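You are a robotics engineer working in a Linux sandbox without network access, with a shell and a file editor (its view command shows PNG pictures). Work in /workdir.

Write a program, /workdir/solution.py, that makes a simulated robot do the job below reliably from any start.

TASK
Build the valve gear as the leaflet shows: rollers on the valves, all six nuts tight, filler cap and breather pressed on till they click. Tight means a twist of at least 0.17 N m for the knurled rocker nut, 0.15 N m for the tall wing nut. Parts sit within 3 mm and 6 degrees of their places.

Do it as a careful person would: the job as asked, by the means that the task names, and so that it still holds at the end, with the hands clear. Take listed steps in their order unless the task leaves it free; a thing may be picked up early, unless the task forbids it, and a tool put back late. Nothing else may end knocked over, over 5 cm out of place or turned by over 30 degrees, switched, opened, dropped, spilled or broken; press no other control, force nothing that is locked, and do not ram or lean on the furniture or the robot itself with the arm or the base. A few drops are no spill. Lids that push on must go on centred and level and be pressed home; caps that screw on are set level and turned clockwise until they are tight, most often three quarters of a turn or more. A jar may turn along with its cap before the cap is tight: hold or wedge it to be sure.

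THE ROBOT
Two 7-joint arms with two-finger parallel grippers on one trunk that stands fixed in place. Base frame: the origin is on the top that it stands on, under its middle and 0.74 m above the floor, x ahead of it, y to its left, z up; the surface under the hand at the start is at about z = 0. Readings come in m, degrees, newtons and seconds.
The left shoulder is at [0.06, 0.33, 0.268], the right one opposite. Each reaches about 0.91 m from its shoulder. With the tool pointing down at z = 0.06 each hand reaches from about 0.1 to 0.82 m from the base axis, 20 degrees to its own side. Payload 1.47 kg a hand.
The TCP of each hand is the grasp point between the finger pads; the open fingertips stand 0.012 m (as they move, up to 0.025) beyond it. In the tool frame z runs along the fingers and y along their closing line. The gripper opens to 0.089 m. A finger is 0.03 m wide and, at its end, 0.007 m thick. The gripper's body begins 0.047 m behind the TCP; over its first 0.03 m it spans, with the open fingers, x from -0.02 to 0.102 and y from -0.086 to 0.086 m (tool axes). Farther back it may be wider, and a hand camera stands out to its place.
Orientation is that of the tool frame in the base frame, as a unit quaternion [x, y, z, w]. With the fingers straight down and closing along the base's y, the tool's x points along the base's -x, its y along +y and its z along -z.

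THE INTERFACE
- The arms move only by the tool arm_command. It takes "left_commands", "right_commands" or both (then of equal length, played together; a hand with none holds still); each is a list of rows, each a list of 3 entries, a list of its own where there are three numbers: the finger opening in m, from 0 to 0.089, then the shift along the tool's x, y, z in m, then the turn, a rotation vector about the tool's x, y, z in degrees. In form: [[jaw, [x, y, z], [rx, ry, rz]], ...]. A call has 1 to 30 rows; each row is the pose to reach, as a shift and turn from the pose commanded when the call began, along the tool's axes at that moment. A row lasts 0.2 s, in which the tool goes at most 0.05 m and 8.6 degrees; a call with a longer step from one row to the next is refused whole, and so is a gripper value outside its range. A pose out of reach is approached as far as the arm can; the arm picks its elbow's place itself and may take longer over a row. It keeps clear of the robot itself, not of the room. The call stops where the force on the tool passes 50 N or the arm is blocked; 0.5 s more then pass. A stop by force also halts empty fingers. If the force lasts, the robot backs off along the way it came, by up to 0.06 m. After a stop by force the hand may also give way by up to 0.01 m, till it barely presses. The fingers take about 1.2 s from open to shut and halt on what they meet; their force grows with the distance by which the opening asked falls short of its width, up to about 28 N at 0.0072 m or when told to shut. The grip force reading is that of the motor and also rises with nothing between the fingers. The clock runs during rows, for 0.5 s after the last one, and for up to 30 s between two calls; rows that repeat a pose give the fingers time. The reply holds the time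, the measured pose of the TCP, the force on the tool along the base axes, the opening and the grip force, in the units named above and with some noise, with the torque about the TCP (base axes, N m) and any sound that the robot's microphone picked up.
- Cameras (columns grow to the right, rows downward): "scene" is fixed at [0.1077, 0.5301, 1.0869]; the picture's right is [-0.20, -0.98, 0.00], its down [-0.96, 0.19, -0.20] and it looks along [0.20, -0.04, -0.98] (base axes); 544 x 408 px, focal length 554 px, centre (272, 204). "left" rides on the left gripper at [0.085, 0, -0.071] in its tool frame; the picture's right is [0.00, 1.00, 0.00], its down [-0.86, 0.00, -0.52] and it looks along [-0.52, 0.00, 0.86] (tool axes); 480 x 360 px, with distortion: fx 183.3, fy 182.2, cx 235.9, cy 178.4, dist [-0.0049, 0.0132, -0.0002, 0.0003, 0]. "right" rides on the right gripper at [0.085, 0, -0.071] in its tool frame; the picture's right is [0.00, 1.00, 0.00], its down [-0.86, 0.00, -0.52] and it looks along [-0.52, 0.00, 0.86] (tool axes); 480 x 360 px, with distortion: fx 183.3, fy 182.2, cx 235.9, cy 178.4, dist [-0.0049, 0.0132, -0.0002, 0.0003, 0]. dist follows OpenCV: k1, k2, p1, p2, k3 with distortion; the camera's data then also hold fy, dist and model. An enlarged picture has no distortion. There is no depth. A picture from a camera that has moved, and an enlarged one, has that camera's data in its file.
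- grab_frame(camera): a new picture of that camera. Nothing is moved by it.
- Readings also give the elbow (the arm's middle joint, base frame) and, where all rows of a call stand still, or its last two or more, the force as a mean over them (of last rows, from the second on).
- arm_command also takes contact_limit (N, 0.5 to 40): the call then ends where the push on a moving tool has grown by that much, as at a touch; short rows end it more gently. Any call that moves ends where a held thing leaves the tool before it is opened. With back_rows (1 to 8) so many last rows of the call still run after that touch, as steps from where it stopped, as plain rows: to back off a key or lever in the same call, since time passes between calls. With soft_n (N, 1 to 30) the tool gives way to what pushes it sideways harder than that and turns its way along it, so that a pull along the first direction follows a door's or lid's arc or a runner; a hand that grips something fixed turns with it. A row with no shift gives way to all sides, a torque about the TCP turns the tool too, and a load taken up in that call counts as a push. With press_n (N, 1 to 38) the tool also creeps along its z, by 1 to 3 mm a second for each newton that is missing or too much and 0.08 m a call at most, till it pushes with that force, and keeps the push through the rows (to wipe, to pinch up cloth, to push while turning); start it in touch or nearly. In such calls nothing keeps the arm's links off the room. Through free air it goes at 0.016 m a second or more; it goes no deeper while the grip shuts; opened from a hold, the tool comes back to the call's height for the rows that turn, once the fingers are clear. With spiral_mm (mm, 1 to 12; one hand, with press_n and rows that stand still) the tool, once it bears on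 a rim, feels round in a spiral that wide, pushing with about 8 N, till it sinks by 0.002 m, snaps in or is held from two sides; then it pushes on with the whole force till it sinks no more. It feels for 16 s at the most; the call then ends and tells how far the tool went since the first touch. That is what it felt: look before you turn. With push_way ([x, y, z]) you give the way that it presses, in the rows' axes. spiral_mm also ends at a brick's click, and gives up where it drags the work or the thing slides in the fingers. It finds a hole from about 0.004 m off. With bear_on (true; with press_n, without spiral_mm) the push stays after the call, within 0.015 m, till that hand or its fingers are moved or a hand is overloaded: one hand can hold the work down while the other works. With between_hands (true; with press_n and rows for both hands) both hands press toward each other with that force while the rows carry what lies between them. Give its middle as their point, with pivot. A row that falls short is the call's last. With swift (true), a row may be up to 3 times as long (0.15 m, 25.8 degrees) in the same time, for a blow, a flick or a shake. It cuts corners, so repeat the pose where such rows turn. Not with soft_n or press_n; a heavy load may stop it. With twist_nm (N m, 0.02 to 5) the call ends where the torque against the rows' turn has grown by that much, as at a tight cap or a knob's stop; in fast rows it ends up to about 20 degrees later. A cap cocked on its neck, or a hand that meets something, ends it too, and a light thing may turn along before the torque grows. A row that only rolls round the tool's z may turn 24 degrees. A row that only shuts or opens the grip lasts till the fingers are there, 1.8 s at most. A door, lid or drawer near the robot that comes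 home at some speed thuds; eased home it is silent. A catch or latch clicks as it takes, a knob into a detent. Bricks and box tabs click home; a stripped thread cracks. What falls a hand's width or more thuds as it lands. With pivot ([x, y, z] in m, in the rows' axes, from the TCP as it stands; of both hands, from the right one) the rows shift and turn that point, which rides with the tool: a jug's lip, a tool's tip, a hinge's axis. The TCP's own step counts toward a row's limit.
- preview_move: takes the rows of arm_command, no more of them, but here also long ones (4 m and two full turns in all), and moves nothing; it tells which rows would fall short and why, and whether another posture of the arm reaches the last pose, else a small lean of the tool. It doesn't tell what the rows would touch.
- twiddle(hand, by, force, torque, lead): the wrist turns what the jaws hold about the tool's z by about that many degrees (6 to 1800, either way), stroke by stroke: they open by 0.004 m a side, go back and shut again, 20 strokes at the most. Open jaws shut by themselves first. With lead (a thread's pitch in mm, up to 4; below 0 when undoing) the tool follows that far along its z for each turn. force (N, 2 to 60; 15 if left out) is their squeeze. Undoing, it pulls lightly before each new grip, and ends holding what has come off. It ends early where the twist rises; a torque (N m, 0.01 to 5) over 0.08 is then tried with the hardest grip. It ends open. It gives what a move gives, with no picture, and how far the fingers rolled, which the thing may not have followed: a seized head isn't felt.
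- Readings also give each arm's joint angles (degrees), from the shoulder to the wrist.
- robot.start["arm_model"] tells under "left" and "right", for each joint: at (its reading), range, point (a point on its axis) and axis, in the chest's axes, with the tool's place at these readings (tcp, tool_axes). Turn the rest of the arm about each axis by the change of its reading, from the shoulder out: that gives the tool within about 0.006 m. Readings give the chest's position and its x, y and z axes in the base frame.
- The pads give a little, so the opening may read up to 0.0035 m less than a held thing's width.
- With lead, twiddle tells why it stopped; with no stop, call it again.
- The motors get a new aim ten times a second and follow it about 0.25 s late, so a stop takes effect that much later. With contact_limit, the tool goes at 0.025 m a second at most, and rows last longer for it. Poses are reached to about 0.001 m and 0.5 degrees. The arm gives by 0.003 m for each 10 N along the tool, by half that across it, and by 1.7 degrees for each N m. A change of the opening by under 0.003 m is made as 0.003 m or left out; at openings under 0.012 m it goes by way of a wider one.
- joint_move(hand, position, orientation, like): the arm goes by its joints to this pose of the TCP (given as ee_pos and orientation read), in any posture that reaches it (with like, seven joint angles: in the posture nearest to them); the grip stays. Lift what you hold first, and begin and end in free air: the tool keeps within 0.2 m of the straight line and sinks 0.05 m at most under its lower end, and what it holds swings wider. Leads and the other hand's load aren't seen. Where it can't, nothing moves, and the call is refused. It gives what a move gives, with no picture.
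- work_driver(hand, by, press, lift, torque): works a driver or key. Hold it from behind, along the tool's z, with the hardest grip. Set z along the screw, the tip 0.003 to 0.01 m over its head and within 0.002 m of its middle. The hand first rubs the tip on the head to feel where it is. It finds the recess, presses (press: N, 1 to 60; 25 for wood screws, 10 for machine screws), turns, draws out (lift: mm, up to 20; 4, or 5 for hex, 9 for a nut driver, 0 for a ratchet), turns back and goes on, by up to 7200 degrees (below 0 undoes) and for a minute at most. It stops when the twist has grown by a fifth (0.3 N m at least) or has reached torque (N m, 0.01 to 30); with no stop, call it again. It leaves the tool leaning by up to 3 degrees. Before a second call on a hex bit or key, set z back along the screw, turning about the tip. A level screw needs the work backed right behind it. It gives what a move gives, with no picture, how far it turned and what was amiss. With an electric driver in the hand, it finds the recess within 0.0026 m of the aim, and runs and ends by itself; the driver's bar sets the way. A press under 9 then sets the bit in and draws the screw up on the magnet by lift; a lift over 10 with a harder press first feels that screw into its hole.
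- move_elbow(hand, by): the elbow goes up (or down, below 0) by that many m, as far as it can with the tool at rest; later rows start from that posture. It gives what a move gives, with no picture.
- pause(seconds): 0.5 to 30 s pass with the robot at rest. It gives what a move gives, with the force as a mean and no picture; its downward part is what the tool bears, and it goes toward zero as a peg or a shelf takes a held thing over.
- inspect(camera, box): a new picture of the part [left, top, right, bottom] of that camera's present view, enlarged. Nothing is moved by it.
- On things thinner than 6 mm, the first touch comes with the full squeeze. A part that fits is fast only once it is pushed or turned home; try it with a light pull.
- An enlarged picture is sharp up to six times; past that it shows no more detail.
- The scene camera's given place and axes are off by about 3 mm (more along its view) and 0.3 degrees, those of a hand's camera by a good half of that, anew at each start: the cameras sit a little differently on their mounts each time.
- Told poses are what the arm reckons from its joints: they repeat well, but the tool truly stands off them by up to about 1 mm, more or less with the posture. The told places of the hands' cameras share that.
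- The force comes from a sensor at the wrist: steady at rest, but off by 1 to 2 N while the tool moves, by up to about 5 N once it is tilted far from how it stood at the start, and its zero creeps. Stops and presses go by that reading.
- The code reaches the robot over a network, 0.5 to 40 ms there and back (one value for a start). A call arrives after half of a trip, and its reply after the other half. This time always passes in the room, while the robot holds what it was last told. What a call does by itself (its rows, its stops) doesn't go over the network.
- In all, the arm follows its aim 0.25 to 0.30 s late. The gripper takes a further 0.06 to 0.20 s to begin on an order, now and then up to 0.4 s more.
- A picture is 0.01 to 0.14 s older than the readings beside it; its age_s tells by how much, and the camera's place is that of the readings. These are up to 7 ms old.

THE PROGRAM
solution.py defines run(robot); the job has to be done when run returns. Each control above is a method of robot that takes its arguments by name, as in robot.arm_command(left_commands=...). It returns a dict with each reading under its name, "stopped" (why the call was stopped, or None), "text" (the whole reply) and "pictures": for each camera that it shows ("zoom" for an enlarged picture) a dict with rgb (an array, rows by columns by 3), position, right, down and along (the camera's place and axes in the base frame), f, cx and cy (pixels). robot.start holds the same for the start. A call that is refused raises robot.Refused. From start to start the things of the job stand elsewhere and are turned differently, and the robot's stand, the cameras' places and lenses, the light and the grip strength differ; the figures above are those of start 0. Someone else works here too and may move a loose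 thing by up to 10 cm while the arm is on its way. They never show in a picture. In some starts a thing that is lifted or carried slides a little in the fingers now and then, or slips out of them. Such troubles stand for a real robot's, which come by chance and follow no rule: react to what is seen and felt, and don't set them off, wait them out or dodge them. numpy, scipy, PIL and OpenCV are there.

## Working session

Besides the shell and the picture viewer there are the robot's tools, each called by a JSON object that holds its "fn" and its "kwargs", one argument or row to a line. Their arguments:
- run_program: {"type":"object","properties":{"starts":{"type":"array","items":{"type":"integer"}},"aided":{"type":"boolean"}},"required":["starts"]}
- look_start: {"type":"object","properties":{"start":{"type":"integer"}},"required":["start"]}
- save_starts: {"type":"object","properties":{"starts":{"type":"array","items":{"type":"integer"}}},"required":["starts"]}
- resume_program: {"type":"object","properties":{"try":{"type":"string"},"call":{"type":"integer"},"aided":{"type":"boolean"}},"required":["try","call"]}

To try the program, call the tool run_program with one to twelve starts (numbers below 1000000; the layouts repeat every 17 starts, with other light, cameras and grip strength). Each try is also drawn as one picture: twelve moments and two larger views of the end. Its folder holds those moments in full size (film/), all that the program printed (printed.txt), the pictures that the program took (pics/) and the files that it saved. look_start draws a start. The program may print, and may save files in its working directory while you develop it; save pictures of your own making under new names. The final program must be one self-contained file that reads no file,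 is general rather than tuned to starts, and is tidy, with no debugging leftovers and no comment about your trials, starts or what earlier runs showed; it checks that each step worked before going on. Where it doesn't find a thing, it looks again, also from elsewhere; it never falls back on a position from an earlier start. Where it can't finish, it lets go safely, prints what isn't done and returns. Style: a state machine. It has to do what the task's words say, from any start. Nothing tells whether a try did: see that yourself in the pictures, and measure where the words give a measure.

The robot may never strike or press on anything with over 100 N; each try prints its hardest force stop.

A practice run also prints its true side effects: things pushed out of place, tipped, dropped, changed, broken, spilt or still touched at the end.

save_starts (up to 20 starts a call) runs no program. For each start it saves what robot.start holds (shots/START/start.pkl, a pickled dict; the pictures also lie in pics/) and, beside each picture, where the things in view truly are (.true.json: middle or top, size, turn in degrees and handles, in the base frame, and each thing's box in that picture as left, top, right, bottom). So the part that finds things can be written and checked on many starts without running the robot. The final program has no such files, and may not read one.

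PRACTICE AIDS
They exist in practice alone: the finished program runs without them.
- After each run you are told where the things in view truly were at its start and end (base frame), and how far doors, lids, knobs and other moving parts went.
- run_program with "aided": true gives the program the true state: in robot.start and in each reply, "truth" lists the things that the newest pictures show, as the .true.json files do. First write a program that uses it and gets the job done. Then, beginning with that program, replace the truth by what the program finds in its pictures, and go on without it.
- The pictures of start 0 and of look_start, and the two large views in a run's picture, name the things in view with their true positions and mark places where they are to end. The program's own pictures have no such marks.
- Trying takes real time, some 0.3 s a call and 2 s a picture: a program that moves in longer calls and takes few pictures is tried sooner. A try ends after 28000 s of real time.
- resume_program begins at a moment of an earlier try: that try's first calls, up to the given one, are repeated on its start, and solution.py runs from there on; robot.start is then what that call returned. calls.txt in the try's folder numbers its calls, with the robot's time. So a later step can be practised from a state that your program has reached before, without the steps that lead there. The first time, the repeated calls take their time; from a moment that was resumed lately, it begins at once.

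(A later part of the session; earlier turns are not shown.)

```bash
cd /workdir; wc -l dev/src/*; cat dev/src/70_job.py
```

```text
    99 dev/src/10_math.py
    39 dev/src/15_dbg.py
   226 dev/src/20_shapes.py
   185 dev/src/30_tables.py
   253 dev/src/40_vision.py
   144 dev/src/45_bench.py
   214 dev/src/47_search.py
   133 dev/src/50_arm.py
   250 dev/src/55_moves.py
   230 dev/src/60_plan.py
   481 dev/src/70_job.py
  2254 total


# ---------------------------------------------------------------- the job

class State(Enum):
    GET_READY = auto()
    SEARCH = auto()
    IDENTIFY = auto()
    CHOOSE = auto()
    MEASURE = auto()
    PLAN = auto()
    PICK = auto()
    LAY_DOWN = auto()
    FIT = auto()
    FASTEN = auto()
    CHECK = auto()
    RECOVER = auto()
    FINISH = auto()


class Job:
    """The state machine: each state is a method that does its step, checks it and names the next state."""

    def __init__(self, robot):
        self.bench = Bench([Chain(robot.start, side).foot for side in ("left", "right")])
        self.arm, self.idle_arm = Arm(robot, "left", self.bench), Arm(robot, "right", self.bench)
        self.steps = [(kind, seat) for kind in LEAFLET_ORDER for seat in kind.seats]
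        self.part = self.stance = self.lost_at = None
        self.to_seat, self.surveys, self.searches, self.setbacks = True, [], 0, 0

    @property
    def kind(self):
        return self.steps[0][0]

    @property
    def seat(self):
        return self.bench.station @ self.steps[0][1]

    def run(self, state=State.GET_READY):
        while state:
            say(f"{self.arm.reply['t']:.0f} cpu{_time.process_time():.0f} {state.name} {len(self.steps)} {self.part.kind.name if self.part else ''}")  #DBG
            checkpoint(self, state)  #DBG
            try:
                state = getattr(self, state.name.lower())()
            except Trouble as trouble:
                say('TROUBLE', state.name, trouble)  #DBG
                self.setbacks += 1
                state = None if state is State.FINISH else State.RECOVER if self.setbacks < 14 else State.FINISH
        if self.steps:
            left = Counter(kind.name for kind, _ in self.steps)
            print("Not done:", ", ".join(f"{name} ({count})" for name, count in left.items()))

    # -- finding the station and the parts

    def get_ready(self):
        arm, bench = self.arm, self.bench
        self.idle_arm.travel(shift(0.25, -0.6, 0.36) @ tool_down(150))
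        for x, y in ((0.36, 0.3), (0.36, 0.05), (0.36, 0.52), (0.44, 0.2)):
            arm.travel(shift(x, y, 0.42) @ tool_down(180, 20))
            wide = arm.picture()
            bench.station = find_station(wide)
            if bench.station is not None:
                break
        else:
            raise Trouble("the head is not in sight")
        bench.parts = [Part(kind, bench.station @ home) for kind in LEAFLET_ORDER for home in kind.homes]
        self.spot(wide, [COVERS, GASKETS])
        views = []
        for yaw in (180, 90, 0, 270):
            views.append(arm.look(corners(HEAD, bench.station), 0.27, 0.0, views[-1:], yaw, at=HEAD))
        bench.station, arm.mount = calibrate(views, bench.station)
        say('calibrated', show(bench.station), (arm.mount[:3, 3] / MM).round(1))  #DBG
        for part, home in zip(bench.parts, (home for kind in LEAFLET_ORDER for home in kind.homes)):
            part.T = bench.station @ home
        return State.SEARCH

    def search(self):
        """Looks the bench over, each time from other places; after the first time, only till nothing is missing."""
        arm, bench, earlier = self.arm, self.bench, list(self.surveys)
        grid = carry(bench.station, box_of_shifts((320, 400, 0), 20) + 0.012 * Z)
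        grid = grid[bench.covers(grid) & (grid[:, 0] > -0.02) & (HEAD.solids.at(bench.station).distance(grid) > 0)]
        close = np.linalg.norm(grid[:, None] - grid, axis=2) < 0.13
        urge = np.ones(len(grid))
        if self.lost_at is not None:
            urge += 20 * np.exp(-0.5 * (np.linalg.norm(grid - self.lost_at, axis=1) / 0.07) ** 2)
        self.searches += 1
        while (close @ urge).max() > 2.5 and (not earlier or bench.missing()):
            i = np.argmax((close @ urge) * (1 - 0.5 * np.linalg.norm(grid - arm.T[:3, 3], axis=1)))
            targets = grid[close[i] & (urge > 0)]
            urge[close[i]] = np.maximum(0, urge[close[i]] - 0.35)
            try:
                picture = arm.look(np.vstack([targets, grid[i]]), 0.33, 0.06, earlier[-12:], opening=0.03)
            except Trouble:
                urge[close[i]] = 0
                continue
            self.surveys.append(picture)
            self.spot(picture, self.sought())
            seen = np.ones(len(grid), bool)
            for offset in (0.03 * X, -0.03 * X, 0.03 * Y, -0.03 * Y):
                seen &= picture.inside(picture.project(grid + offset)) & ~picture.hand.hide(grid + offset, picture.eye)
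            fixed = bench.solids(*bench.loose())
            urge[seen & ~fixed.hide(grid + 0.015 * Z, picture.eye)] = 0
        self.lost_at = None
        return State.IDENTIFY

    def sought(self):
        """The kinds that an unknown thing may be."""
        return [kind for kind in LEAFLET_ORDER if kind in self.bench.missing() or kind.is_small and not kind.homes]

    def spot(self, picture, kinds):
        """Notes the parts that a picture just taken shows, enlarging each small thing to tell what it is."""
        bench, tried, more = self.bench, [], True
        while more:
            more = False
            for pixel, length, choice in list(sightings(picture, bench, kinds)):
                point = picture.on_level(pixel, 0.01)
                if (not choice or not bench.covers(point[None])[0]
                        or any(span(pixel, at) < 4 and set(choice) <= set(others) for at, others in tried)):
                    continue
                tried.append((pixel, choice))
                view = self.arm.picture(point[None], length / 2 * MM + 0.02) if choice[0].is_small else picture
                part = recognised([view], choice, point, length, bench, bench.solids(*bench.unsure()))
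                more |= bench.note(part) and part.is_sure

    def identify(self):
        """While a part is missing, takes a close look at the things that may be it."""
        bench = self.bench
        say('known:', *(f'{p.kind.name[-5:]} {(p.centre / MM).round().astype(int).tolist()} {p.clarity:.2f};' for p in bench.loose() if not p.kind.homes))  #DBG
        doubtful = [part for part in bench.loose() if not part.measured and not part.kind.homes
                    and (not part.is_sure or bench.surplus(part.kind) > 0 or self.searches > 2)]
        if bench.missing() and doubtful:
            self.examine(min(doubtful, key=lambda part: abs(part.clarity - 1) - 0.3 * (part.kind in bench.missing())))
            return State.IDENTIFY
        bench.parts = [part for part in bench.parts if part.is_sure]
        if bench.missing() and self.searches < 2:
            return State.SEARCH
        if not bench.loose(self.kind):
            raise Trouble(f"no {self.kind.name} is in sight")
        self.searches = 0
        return State.CHOOSE

    def choose(self):
        if not self.steps:
            return State.FINISH
        parts = self.bench.loose(self.kind)
        if not parts:
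            return State.SEARCH
        self.part = min(parts, key=lambda part: part.setbacks - part.measured - part.clarity)
        self.to_seat = True
        return State.MEASURE

    def measure(self):
        """Finds the exact pose of the chosen part, and of the parts beside it."""
        kind = self.part.kind
        for part in [self.part] + self.bench.neighbours(self.part, 0.03):
            if not part.measured and (part is self.part or not part.kind.homes):
                self.examine(part)
            if self.part not in self.bench.loose(kind):
                return State.CHOOSE
        return State.PLAN

    def examine(self, part):
        """Fits a part to close pictures from several sides. It may turn out to be another kind, or not to be there."""
        arm, bench, kind, shape = self.arm, self.bench, part.kind, part.shape
        others, pictures = bench.solids(part, *bench.unsure()), []

        def look():
            pictures.append(arm.look(corners(part.shape, part.T), 0.17 + 1.2 * shape.reach,
                                     0.015 if part.is_sure else 0.03, pictures, at=part, opening=0.04))

        look()
        look()
        if kind.homes and tilt_of(part.T) < 20:
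            fit = Fit.of(pictures, shape, part.T, stiffness((1, 1, 0.7, 0.2, 0.2, 10)), others)
        else:
            fit = full_fit(pictures, kind, part.centre, bench, others)
        say('  examined', kind.name, [p.name for p in pictures], fit, 'from', show(part.T))  #DBG
        found = Part(kind, tidied(kind, fit.T), fit.clarity(kind))
        if found.clarity < 1.2 and kind.is_small and not kind.homes:
            other = recognised(pictures, [k for k in self.sought() if k.is_small], part.centre, 50, bench, others)
            found = max(found, other, key=lambda guess: guess.clarity)
        bench.parts.remove(part)
        if not found.is_sure or any(span(found.centre, other.centre) < 0.01 for other in bench.loose() if other.is_sure):
            self.lost_at = part.centre if part.is_sure else self.lost_at
            bench.mirages.append(part.centre)
            return
        bench.parts.append(part)
        part.kind, part.T, part.clarity, part.measured = found.kind, found.T, found.clarity, True
        if tilt_of(part.T) > 2:
            look()
            fit = polished(pictures, part.shape, [part.T], bench, others)
            part.T = tidied(part.kind, fit.T)
            say('  third view', pictures[-1].name, fit)  #DBG
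        part.T = shift(z=max(0.0, -carry(part.T, part.shape.cloud)[:, 2].min())) @ part.T

    # -- taking a part

    def plan(self):
        """Chooses a grasp: straight to the seat if one serves, else by way of a free spot, else a neighbour first."""
        arm, bench, part = self.arm, self.bench, self.part
        beside = [other for other in bench.neighbours(part, 0.03) if other.measured]
        on_top = [other for other in beside if lies_on(other, part)]
        if not on_top:
            self.stance = at_part(arm, part, self.seat if self.to_seat else None)
            if self.stance:
                self.to_seat = self.stance.to_seat
                say('  plan', 'seat' if self.to_seat else 'move', show(self.stance.T), 'G', show(self.stance.G), 'w', self.stance.width, 'open', self.stance.opening, round(self.stance.cost, 1))  #DBG
                return State.PICK
        part.setbacks, part.measured = part.setbacks + 1, False
        if not beside or part.setbacks > 3:
            raise Trouble(f"no grasp reaches the {part.kind.name}")
        self.part, self.to_seat = (on_top or beside)[0], False
        return State.MEASURE

    def pick(self):
        arm, bench, part, grasp = self.arm, self.bench, self.part, self.stance
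        part.failed_grasps.append(grasp.T)
        arm.travel(shift(z=0.03) @ lifted(grasp.T, 0.015), [grasp.T], grasp.opening)
        picture, others = arm.picture(corners(part.shape, part.T), 0.015), bench.solids(part)
        start = slide([picture], part.shape, part.T, box_of_shifts((2, 2, 0), 1), 0.8, others)
        fit = Fit.of([picture], part.shape, start, stiffness((1.5, 1.5, 0.3, 0.1, 0.1, 1.5)), others, prior=part.T)
        say('  pre-grasp', picture.name, fit, ((fit.T[:3, 3] - part.T[:3, 3]) / MM).round(1))  #DBG
        part.measured = False
        if fit.edges < part.kind.plain - 0.1:
            part.failed_grasps.pop()
            raise Trouble(f"the {part.kind.name} is no longer where it was")
        tool, part.T = fit.T @ inverse(part.T) @ grasp.T, fit.T
        arm.go(shift(z=0.012) @ lifted(tool, 0.015))
        if not arm.feel(lifted(tool, 0.015), 5, 0.004):
            arm.feel(tool, 5, 0.003)
        if arm.off(tool) > 0.003:
            raise Trouble(f"the fingers were stopped {arm.off(tool):.3f} m short of the {part.kind.name}")
        arm.jaw(0.0)
        say('  gripped', arm.width, arm.force, ((arm.T[:3, 3] - tool[:3, 3]) / MM).round(1))  #DBG
        if not grasp.width - 0.005 < arm.width < grasp.width + 0.003:
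            raise Trouble(f"the fingers did not close on the {part.kind.name}")
        hold = inverse(arm.T) @ tool @ inverse(grasp.G)
        hold[1, 3] = inverse(grasp.G)[1, 3]
        arm.load, arm.hold, arm.held_width = part, hold, grasp.width
        part.failed_grasps.pop()
        if arm.feel(shift(z=0.03) @ arm.aim, 12, 0.004):
            raise Trouble(f"the {part.kind.name} did not come up")
        arm.go(shift(z=0.025) @ arm.aim)
        self.measure_hold()
        return State.FIT if self.to_seat else State.LAY_DOWN

    def measure_hold(self, margin=0.015, bumped=False):
        """Finds how the part sits in the fingers, which it may have slid in; gives the picture."""
        arm, part = self.arm, self.arm.load
        shape, others = part.shape, self.bench.solids(part)
        if arm.width < arm.held_width - 0.0055:
            raise Trouble(f"the {part.kind.name} has slipped")
        picture = arm.picture(corners(shape, part.T), margin)
        fit = Fit.of([picture], shape, part.T, stiffness((0.6, 0.2, 0.3, 0.2, 0.2, 0.5), arm.T), others)
        poses = [about_centre(shape, part.T, arm.T[:3, 1] * a) for a in (0, -6, 6, -14, 14, -25, 25, -40, 40)]
        poses = best_shifts([picture], shape, poses, box_of_shifts((12, 0, 12), 1.5, arm.T), 1.2, others, 2)
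        slid = best_of([Fit.of([picture], shape, T, stiffness((4, 0.4, 4, 1, 8, 2), arm.T), others) for T in poses]
                       + [Fit.of([picture], shape, part.T, stiffness((3, 1, 3, 3, 6, 3), arm.T), others,
                                 tolerances=(4, 4, 3, 3, 2, 2, 1.5, 1, 0.7, 0.5))])
        say('  true', true_of(picture, part))  #DBG
        say('  hold', picture.name, *(f'{f} {((inverse(arm.T) @ f.T - arm.hold)[:3, 3] / MM).round(1)} {spin_of(inverse(arm.T) @ f.T @ inverse(arm.hold)).round(1)}' for f in (fit, slid)))  #DBG
        doubt = (0.03 if bumped else 0.15) + 0.004 * span(spin_of(slid.T @ inverse(fit.T)))
        fit = slid if slid.edges > fit.edges + doubt and slid.merit > fit.merit else fit
        if fit.edges < part.kind.plain - 0.2:
            raise Trouble(f"the {part.kind.name} does not show in the fingers")
        arm.hold, part.T = inverse(arm.T) @ fit.T, fit.T
        return picture

    def let_go(self, opening, rise=0.05):
        self.arm.load = None
        self.arm.jaw(opening)
        self.arm.go(shift(z=rise) @ self.arm.aim, step=0.015)

    def lay_down(self):
        """Lays the part on a free spot, to take it better from there."""
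        arm, part, found = self.arm, self.arm.load, at_rest(self.arm)
        if not found:
            raise Trouble(f"there is no place to lay the {part.kind.name}")
        arm.travel(shift(z=0.04) @ found.T, [found.T])
        arm.feel(shift(z=-0.002) @ found.T, 3, 0.003)
        say('  laid', show(part.T), arm.force)  #DBG
        part.failed_grasps, part.moves = [], part.moves + 1
        self.let_go(found.opening)
        self.setbacks += 0.5
        return State.CHOOSE

    # -- fitting a part

    def fit(self):
        """Lines the part up over its seat by sight and lowers it until it bears."""
        arm, bench, part, kind = self.arm, self.bench, self.part, self.kind
        self.stance = at_seat(arm, kind, self.seat, inverse(arm.hold), arm.held_width, Relief(bench.solids(part)))
        if not self.stance:
            return State.LAY_DOWN
        path = seat_path(kind, self.stance.T)
        arm.travel(path[0], path[1:])
        seat, arm.sounds = self.seat, ""
        for attempt in range(4):
            seat = self.line_up(seat, bumped=attempt > 0 or part.setbacks > 0)
            target = shift(z=kind.fall or -0.002) @ seat @ inverse(arm.hold)
            arm.feel(target, 6)
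            height = part.T[2, 3] - seat[2, 3]
            say(f'  lowered {attempt} to {height / MM:.1f}', arm.force, arm.reply['left_torque'], arm.reply['stopped'])  #DBG
            wanted = kind.entry - 0.002 if kind.fastening else kind.fall + 0.002
            wiggle = np.linspace(0.5, 2.5, 25) * np.sin(np.linspace(0, 6 * np.pi, 25))
            for options in ({"spiral_mm": 3}, {"turns": wiggle}):
                if height > wanted and not kind.fall and not (kind.is_round and "turns" in options):
                    arm.push(6, **options)
                    height = part.T[2, 3] - seat[2, 3]
                    say(f'  {list(options)[0]} to {height / MM:.1f}', arm.reply['stopped'], arm.force)  #DBG
            if height < wanted:
                return State.FASTEN
            arm.go(shift(z=kind.entry + 0.006 - height) @ arm.aim, step=0.01)
        raise Trouble(f"the {kind.name} does not go home")

    def line_up(self, seat, bumped):
        """Brings the part just above its seat, measuring both in one picture; gives the seat as seen from there."""
        arm, bench, part, kind = self.arm, self.bench, self.part, self.kind
        over = shift(z=kind.entry + 0.005)
        for _ in range(4):
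            seat = nearest_likeness(kind, seat, part.T)
            tool = over @ seat @ inverse(arm.hold)
            arm.go(pose((*tool[:2, 3], max(tool[2, 3], arm.T[2, 3])), tool[:3, :3]), step=0.02)
            if arm.off(tool) > 0.003 and arm.feel(tool, 4, 0.004):
                arm.go(shift(z=0.01) @ arm.aim)
            picture = self.measure_hold(0.04, bumped)
            head = Fit.of([picture], HEAD, bench.station, stiffness((1.5, 1.5, 0.5, 0.15, 0.15, 0.2)), bench.solids(HEAD))
            seat = nearest_likeness(kind, head.T @ self.steps[0][1], part.T)
            error = np.abs(corners(part.shape, over @ seat) - corners(part.shape, part.T))[:, :2].max()
            say('  head', head, ((head.T - bench.station)[:3, 3] / MM).round(1), f'error {error / MM:.1f}')  #DBG
            if error < 0.003:
                arm.go(over @ seat @ inverse(arm.hold))
                return seat
        raise Trouble(f"the {kind.name} cannot be lined up")

    def fasten(self):
        if self.kind.fastening:
            getattr(self, self.kind.fastening)()
        else:
            self.let_go(self.stance.opening)
        return State.CHECK

    def twiddle(self):
        """Runs a knurled nut down its stud till it is tight."""
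        arm, part, tight = self.arm, self.part, False
        arm.load = None
        for _ in range(6):
            reply = arm.call("twiddle", hand=arm.side, by=1800, lead=NUT_PITCH / MM, torque=self.kind.torque + 0.05)
            say('  twiddle', show(arm.T), f'{((arm.T @ arm.hold)[2, 3] - self.seat[2, 3]) / MM:.1f}', reply.get('fingers rolled'), reply['stopped'], arm.sounds)  #DBG
            tight = "torque asked for" in (reply["stopped"] or "")
            if tight:
                break
        part.T = self.seat
        self.let_go(max(self.stance.opening, arm.width))
        if not tight:
            raise Trouble(f"the {part.kind.name} does not get tight")

    def strokes(self):
        """Screws a wing nut down by half turns, taking the fingers off and back in between, till it is tight."""
        arm, part, axis, tight = self.arm, self.part, self.arm.aim, False
        arm.load = None
        for _ in range(30):
            gone = wrap(spin_of(inverse(axis) @ arm.aim)[2] - 90) + 90
            if gone > 150:
                axis, gone = shift(z=-WING_PITCH / 2) @ axis, gone - 180
                arm.jaw(0.02)
                arm.rows([(0.02, (0, 0, -0.02), (0, 0, -19.9 * k)) for k in range(10)])
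                arm.go(axis @ turn(Z, gone))
                arm.jaw(0.0)
            if arm.width < 0.003:
                break
            turns = np.linspace(0, min(180 - gone, 179.5), 10)[1:]
            reply = arm.rows([(0.0, (0, 0, WING_PITCH * a / 360), (0, 0, a)) for a in turns], twist_nm=0.1)
            say('  stroke', show(arm.T), f'{((arm.T @ arm.hold)[2, 3] - self.seat[2, 3]) / MM:.1f}', arm.force, arm.torque, (reply['stopped'] or '')[:60])  #DBG
            tight = bool(reply["stopped"]) and self.nip_up()
            if tight:
                break
        part.T = pose(self.seat[:3, 3], (arm.T @ arm.hold)[:3, :3])
        self.let_go(0.02)
        if not tight:
            raise Trouble(f"the {part.kind.name} does not get tight")

    def nip_up(self):
        """Turns on in small steps; tells whether the twist at rest has passed that of a tight nut."""
        arm = self.arm
        for _ in range(10):
            arm.rows([(0.0, (0, 0, 0), (0, 0, min(k, 3))) for k in range(1, 7)])
            twist = arm.torque[2] + np.cross(arm.T[:3, 3] - self.seat[:3, 3], arm.force)[2]
            say('   nip', show(arm.T), arm.force, arm.torque, f'{twist:.3f}', arm.reply['stopped'], arm.sounds)  #DBG
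            if arm.torque[2] > self.kind.torque + 0.06:
                return True
        return False

    def press(self):
        """Presses the part on till it clicks: gently in the fingers, then harder with their shut tips."""
        arm, part = self.arm, self.part
        arm.push(15)
        say('  press', f'{(part.T[2, 3] - self.seat[2, 3]) / MM:.1f}', arm.force, arm.sounds)  #DBG
        part.T = pose((*part.T[:2, 3], self.seat[2, 3]), part.T[:3, :3])
        self.let_go(self.stance.opening, 0.04)
        if "snap" in arm.sounds:
            return
        tips = pose(carry(part.T, (0, 0, part.shape.cloud[:, 2].max() + fingertip(0.0))), arm.aim[:3, :3])
        arm.jaw(0.0)
        arm.go(shift(z=0.012) @ tips)
        arm.feel(shift(z=-0.004) @ tips, 4)
        for force in (22, 29, 36):
            if "snap" not in arm.sounds:
                arm.push(force)
                say('  thumb', force, f'{(arm.T[2, 3] - tips[2, 3]) / MM:.1f}', arm.force, arm.sounds)  #DBG
        arm.go(shift(z=0.04) @ arm.aim, step=0.015)
        if "snap" not in arm.sounds:
            raise Trouble(f"the {part.kind.name} does not click")

    def check(self):
        """Looks whether the part, now let go, sits in its place; if that is not plain, also from other sides."""
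        arm, part, kind = self.arm, self.part, self.kind
        seat, others = nearest_likeness(kind, self.seat, part.T), self.bench.solids(part)
        if kind is WING_NUTS:
            seat = seat @ turn(Z, yaw_of(part.T) - yaw_of(seat))
        part.T, pictures = seat, [arm.picture(corners(part.shape, seat), 0.02)]
        while True:
            slack = (1.5, 1.5, 1, 1, 1, 4) if len(pictures) == 1 else (3, 3, 3, 3, 3, 6)
            fit = Fit.of(pictures, part.shape, seat, stiffness(slack), others)
            off, askew = span(carry(fit.T, part.shape.centre), part.centre), angle(fit.T[:3, 2], seat[:3, 2])
            askew = askew if kind.is_round else span(spin_of(fit.T @ inverse(seat)))
            say('  check', [p.name for p in pictures], fit, ((fit.T - seat)[:3, 3] / MM).round(1), f'{askew:.1f}', true_of(pictures[-1], part))  #DBG
            if fit.edges > kind.plain - 0.05 and off < 0.003 and askew < 6:
                break
            if len(pictures) == 3:
                raise Trouble(f"the {kind.name} does not sit in its place")
            pictures.append(arm.look(corners(part.shape, seat), 0.17 + part.shape.reach, 0.015, pictures, at=part))
        part.fitted, self.part, self.setbacks = True, None, 0
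        self.steps.pop(0)
        return State.CHOOSE

    # -- when a step has failed

    def recover(self):
        """Goes on with the part if it is still in the fingers; else takes the hand away and looks for the part."""
        arm, bench, part = self.arm, self.bench, self.arm.load
        if bench.station is None:
            return State.GET_READY
        if part:
            arm.jaw(0.0)
            say('  holding', arm.width, arm.sounds, show(arm.T))  #DBG
        if part and arm.width > 0.002:
            part.setbacks += 1
            if arm.T[2, 3] < 0.2 and arm.feel(shift(z=0.04) @ arm.aim, 12, 0.004):
                self.let_go(min(arm.width + 0.008, WIDEST))
                return State.CHOOSE
            is_sound = arm.width > arm.held_width - 0.0055
            return State.FIT if is_sound and self.to_seat and part.setbacks % 3 else State.LAY_DOWN
        if arm.T[2, 3] < 0.2:
            if not part and arm.opening < 0.001 < arm.width:
                arm.jaw(min(arm.width + 0.008, WIDEST))
            arm.load = None
            arm.feel(arm.aim @ shift(z=-0.04), 10, 0.005)
        if part:
            arm.load, self.lost_at = None, part.centre * (1, 1, 0)
            bench.parts.remove(part)
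            return State.SEARCH
        if self.part:
            self.part.setbacks += 0.5
        return State.CHOOSE

    def finish(self):
        """Puts down whatever is still in the fingers and takes the hand clear of the work."""
        arm = self.arm
        if arm.load:
            try:
                self.lay_down()
            except Trouble:
                arm.feel(shift(z=-arm.aim[2, 3]) @ arm.aim, 4, 0.005)
                self.let_go(min(arm.width + 0.012, WIDEST))
        arm.go(raised(arm.aim, 0.25))
        return None


def run(robot):
    Job(robot).run()
```

```bash
cd /workdir; cat dev/src/60_plan.py
```

```text
# ---------------------------------------------------------------- choosing how to take a part and put it down

STEEPEST = 58  # how far the tool may lean
MARGINS = ((6, 3, 0.0), (4, 1, 0.4), (2, 0, 1.0))  # the gaps (mm) inside and outside the open fingers, and their cost
OFFSETS = np.array([0, -4, 4, -8, 8, -12, 12, -18, 18, -27, 27, -34, 34]) * MM  # along a grip, from its middle
PITCHES = np.array([tool_down(0, pitch) for pitch in np.arange(0, 360, 11.25)])


@dataclass
class Stance:
    """A pose of the tool at a part, the opening with which the fingers come or go, and how awkward it all is.
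    For taking a part: also the tool's pose in the part's frame, the width there, and whether it suits the seat."""
    T: np.ndarray
    opening: float
    cost: float
    G: np.ndarray = None
    width: float = 0.0
    to_seat: bool = False


def lean_of(tools):
    return np.degrees(np.arccos(np.clip(-tools[..., 2, 2], -1, 1)))


def lifted(tools, heights):
    """Tool poses raised at right angles to their closing lines, so that what is between the pads stays there."""
    up = unit(Z - tools[..., 2:3, 1] * tools[..., :3, 1])
    tools = tools.copy()
    tools[..., :3, 3] += up * np.expand_dims(heights / up[..., 2], -1)
    return tools


def corners(shape, T):
    low, high = shape.cloud.min(0), shape.cloud.max(0)
    return carry(T, list(itertools.product(*zip(low, high))))


def likenesses(kind, T):
    """All poses in which a part stands as it does at T."""
    return [centred(kind.shape, T @ twin @ turned, carry(T, kind.shape.centre))
            for twin in (UPRIGHT, *kind.twins) for turned in (ALL_ROUND if kind.is_round else [UPRIGHT])]


def tidied(kind, T):
    """The same pose with the part's z as high as its twins allow and, if it is round, its y level."""
    T = max((centred(kind.shape, T @ twin, carry(T, kind.shape.centre)) for twin in (UPRIGHT, *kind.twins)),
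            key=lambda twin: round(twin[2, 2], 3))
    return T @ turn(Z, np.degrees(np.arctan2(-T[2, 1], -T[2, 0]))) if kind.is_round and abs(T[2, 2]) < 0.999 else T


def nearest_likeness(kind, target, T):
    """The pose, of those in which a part stands as at target, to which it turns least from T."""
    twins = [centred(kind.shape, target @ twin, carry(target, kind.shape.centre)) for twin in (UPRIGHT, *kind.twins)]
    if kind.is_round:
        twins = [pose(twin[:3, 3], swung(T[:3, 2], twin[:3, 2])[:3, :3] @ T[:3, :3]) for twin in twins]
    return min(twins, key=lambda twin: span(spin_of(twin @ inverse(T))))


def lies_on(upper, lower):
    """Whether lifting the lower part would lift the upper one."""
    cloud = carry(upper.T, upper.shape.cloud)
    return any(lower.shape.solids.at(shift(z=z) @ lower.T).distance(cloud).min() < -2 * MM for z in (0.006, 0.014, 0.03))


@lru_cache(maxsize=None)
def faces(shape, grip, way):
    """Points between the two faces that a grip pinches, and points at which the part is wider than that."""
    frame = pose(np.array(grip.middle) * MM) @ grip.ways[way]
    grid, across = carry(frame, box_of_shifts((50, 0, 50), 1)), frame[:3, 1] * MM
    within, beyond = ([shape.solids.distance(grid + side * (grip.width / 2 + more) * across) < 0 for side in (-1, 1)]
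                      for more in (-0.15, 1.3))
    return grid[within[0] & within[1]], np.vstack([grid[beyond[0] | beyond[1]][::3], 10 * Z + 10])


def bite(tools, points, width):
    """For each tool pose, how far inside the pads' outline the innermost of the points lies."""
    x, z = (tools[:, :3, k] @ points.T - (tools[:, :3, k] * tools[:, :3, 3]).sum(1)[:, None] for k in (0, 2))
    return np.minimum(0.015 - np.abs(x), fingertip(width) - z).max(1)


def grasps(part, grip, way, skew, relief):
    """Yields, for each margin, the tool poses at which the pads pinch a part one way, as deep as the things round it
    allow; the same in the frame of the part, which shutting turns by skew; their costs; and the opening."""
    frame, width = part.T @ pose(np.array(grip.middle) * MM) @ grip.ways[way], grip.width * MM
    tools = frame @ PITCHES @ shift(z=grip.depth * MM - fingertip(width))
    tools = tools[lean_of(tools) < STEEPEST]
    along = min(frame[:3, 0], frame[:3, 2], key=lambda axis: abs(axis[2]))
    pitch = np.degrees(np.arccos(np.minimum(1, np.abs(tools[:, :3, 2] @ frame[:3, :3]).max(1))))
    prior = (grip.cost + np.abs(OFFSETS)[:, None] / 0.015 + lean_of(tools) / 50 + pitch / 80 + abs(skew) / 12).ravel()
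    pivots = frame[:3, 3] + np.outer(OFFSETS, along)
    turns = np.repeat([pose(pivot) @ turn(Z, skew) @ pose(-pivot) for pivot in pivots], len(tools), 0)
    nominal = np.concatenate([pose(offset * along) @ tools for offset in OFFSETS])
    pinched, wider = (carry(part.T, points) for points in faces(part.shape, grip, way))
    i = np.nonzero(bite(nominal, pinched, width) > 2 * MM)[0]
    for clearance, leeway, cost in MARGINS:
        opening = min(round(grip.width + 2 * clearance + 0.6 * abs(skew)), 88)
        points = gripper_points(opening, round(grip.width))
        rise = np.maximum(0, relief.rise(turns[i] @ nominal[i], points, leeway) + 0.8 * MM)
        tools = lifted(nominal[i], rise)
        depth, turned = bite(tools, pinched, width), turns[i] @ tools
        inmost = ((corners(part.shape, part.T) - tools[:, None, :3, 3]) @ tools[:, :3, 2:3]).min((1, 2))
        fine = (depth > 2 * MM) & (bite(tools, wider, width) < -MM) & (inmost > -0.04)
        for height in (0.0, 0.006, 0.015):
            fine[fine] = relief.rise(lifted(turned[fine], height), points, leeway) < 0
        costs = prior[i] + cost + rise / 0.02 + 6 * np.maximum(0, 1 - depth / 0.007) ** 2
        if fine.any():
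            yield turned[fine], inverse(part.T) @ tools[fine], costs[fine], opening * MM


def settlings(part, G, width):
    """The ways to let a part go over the bench, squarely or askew, for each tool pose G in the part's frame:
    their costs, the directions in the part's frame that then point up, and the heights of its centre."""
    shape, back, angles = part.shape, -G[:, :3, 2], np.radians(np.arange(0, 85, 12))[:, None]
    own = shape.solids.hulls().reshape(-1, 3) - shape.centre
    hand = carry_all(G, gripper(round(width / MM) + 12, round(width / MM)).hulls().reshape(-1, 3)) - shape.centre
    found, urge = [], 5 * (1 + part.moves)
    for rest, twin in itertools.product([UPRIGHT] + part.kind.rests, (UPRIGHT, *part.kind.twins)):
        up = np.tile((rest @ twin)[2, :3], (len(G), 1))
        up = unit(back * (1, 1, 0) + 1e-6 * X) if part.kind.is_round and abs(rest[2, 2]) < 0.5 else up
        aside = unit(back - (back * up).sum(1)[:, None] * up + 1e-6 * np.roll(up, 1, 1))
        ups = np.cos(angles) * up[:, None] + np.sin(angles) * aside[:, None]
        height, lean = -(ups @ own.T).min(2), np.degrees(np.arccos(np.clip((ups * back[:, None]).sum(2), -1, 1)))
        drop = np.maximum(0, 1.5 * MM - (ups @ hand.transpose(0, 2, 1)).min(2) - height)
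        weight = height + 0.25 * height[:, :1] * np.cos(angles.T)  # how high its weight is, to be on the safe side
        may_topple = np.cumsum(np.diff(weight, append=0) < 0, 1) * angles.T > 0
        cost = (urge * (tilt_of(rest) / 90 + 3 * may_topple) + (np.degrees(angles.T) / 24) ** 2 + drop / 0.003
                + np.abs(height - height[:, :1]) / 0.008 + lean / 100 + 100 * (lean > STEEPEST + 8))
        found.append((cost, ups, height + drop))
    return [np.concatenate(arrays, 1) for arrays in zip(*found)]


def suits_seat(kind, grip, G):
    """Which tool poses in a part's frame leave the tool upright enough to fit the part; a fastener needs it square."""
    lean = np.min([lean_of(twin @ G) for twin in (UPRIGHT, *kind.twins)], 0)
    is_square = (lean < 1) & (np.linalg.norm(G[:, :2, 3], axis=1) < MM)
    return (grip.cost < 1) & (lean < kind.slant if kind.slant else is_square)


def easiest(arm, stances, path_of):
    """The stances that the arm can take along a path of poses, the least awkward first."""
    if not stances:
        return []
    postures, strains = arm.chain.postures([path_of(s.T) for s in stances], arm.q)
    for s, cost in zip(stances, 0.7 * strains + effort(arm.q, postures)):
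        s.cost += cost
    return sorted((s for s, strain in zip(stances, strains) if strain < HARD), key=lambda s: s.cost)


def options(arm, part, relief, to_seat):
    """For each way that the tool can point, the best stances for taking a part to its seat and to a free spot."""
    kind, best = part.kind, {}
    ways = [(grip, k) for grip in kind.grips for k, way in enumerate(grip.ways) if abs(part.T[2] @ way[:, 1]) < 0.5]
    skews = [0] if kind.is_round and abs(part.T[2, 2]) > 0.7 else [0, -15, 15, -30, 30]
    for (grip, way), skew in itertools.product(ways, skews):
        for tools, G, costs, opening in grasps(part, grip, way, skew, relief):
            costs += 2 * np.maximum(0, 1 - arm.chain.off_foot(tools) / 0.02) ** 2
            for failed in part.failed_grasps:
                costs += 2 * np.maximum(0, 1 - np.linalg.norm((tools - failed)[:, :3, :3], axis=(1, 2)) / 0.6)
            routes = {True: costs + 100 * ~(suits_seat(kind, grip, G) & (to_seat and not skew)),
                      False: costs + 3 + settlings(part, G, grip.width * MM)[0].min(1)}
            for (direct, costs), i in itertools.product(routes.items(), range(len(tools))):
                key = (grip, direct, *np.round(tools[i, :3, :3], 2).ravel())
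                if costs[i] < (best[key].cost if key in best else 100):
                    best[key] = Stance(tools[i], opening, costs[i], G[i], grip.width * MM, direct)
    return sorted(best.values(), key=lambda s: s.cost)


def at_part(arm, part, seat):
    """The best stance for taking a part: straight to its seat, if one is given, or else to a free spot; or None."""
    relief = Relief(arm.bench.solids(part))
    waiting, ready, previews = options(arm, part, relief, seat is not None), [], 0
    while (waiting or ready) and previews < 40:
        if waiting and (not ready or waiting[0].cost + 0.7 < ready[0].cost):
            ready = sorted(ready + easiest(arm, waiting[:32], lambda T: [lifted(T, 0.045), T]), key=lambda s: s.cost)
            waiting = waiting[32:]
            continue
        found = ready.pop(0)
        if not found.to_seat or at_seat(arm, part.kind, seat, found.G, found.width, relief):
            previews += 1
            if arm.reaches(found.T, found.opening):
                return found
    return None


def seat_path(kind, tool):
    """The poses that fitting takes the tool through: over the work, down, and round if it has to screw."""
    return [shift(z=0.07) @ tool, tool] + [tool @ turn(Z, a) for a in (60, 120, 180) if kind.torque]


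def at_seat(arm, kind, seat, G, width, relief):
    """The best stance for fitting a part that is held at G (the tool's pose in the part's frame), or None."""
    tools, stances = shift(z=kind.fall) @ np.array(likenesses(kind, seat)) @ G, {}
    for clearance, cost in ((2, 0.5), (4, 0.0)):
        opening = round(width / MM) + 2 * clearance
        rise = relief.rise(tools, gripper_points(opening, round(width / MM)), kind.leeway)
        for i in np.nonzero((rise < MM) & (lean_of(tools) < kind.slant + 4))[0]:
            stances[i] = Stance(tools[i], opening * MM, cost)
    return next(iter(easiest(arm, list(stances.values()), lambda T: seat_path(kind, T))), None)


def free_spots(bench, part):
    """A few places on the bare bench, near a part, with as much room round them as it and the hand need."""
    spots = carry(bench.station, box_of_shifts((200, 280, 0), 20)) * (1, 1, 0)
    solids = bench.solids(part)
    room = np.min([solids.distance(spots + height * Z) for height in (0.003, 0.06)], 0) - part.shape.reach
    reach = np.linalg.norm(spots - bench.feet[0], axis=1)
    cost = np.linalg.norm(spots - part.centre, axis=1) + 6 * np.maximum(0, 0.06 - room) + 4 * np.maximum(0, 0.26 - reach)
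    chosen = []
    for i in np.argsort(cost):
        if len(chosen) < 5 and all(span(spots[i], spot) > 0.06 for spot in chosen):
            chosen.append(spots[i])
    return chosen


def at_rest(arm):
    """The best stance for letting the part in the fingers go over a free spot, as near to upright as may be; or None."""
    part, G, width = arm.load, inverse(arm.hold), round(arm.held_width / MM)
    relief, spots = Relief(arm.bench.solids(part)), free_spots(arm.bench, part)
    (costs,), (ups,), (heights,) = settlings(part, G[None], arm.held_width)
    points = np.hstack([gripper_points(width + 12, width), columns(carry(arm.hold, part.shape.cloud[::3]))])
    for k in np.argsort(costs)[:20]:
        tools = np.reshape([centred(part.shape, turned @ swung(ups[k], Z), spot + (heights[k] + MM) * Z) @ G
                            for spot in spots for turned in ALL_ROUND[::2]], (-1, 4, 4))
        is_free = relief.rise(tools, points, 8) < 0
        stances = [Stance(tools[i], (width + 12) * MM, 0.3 * (i // 12)) for i in np.nonzero(is_free)[0]]
        for found in easiest(arm, stances, lambda T: [shift(z=0.06) @ T, T]):
            return found
    return None
```

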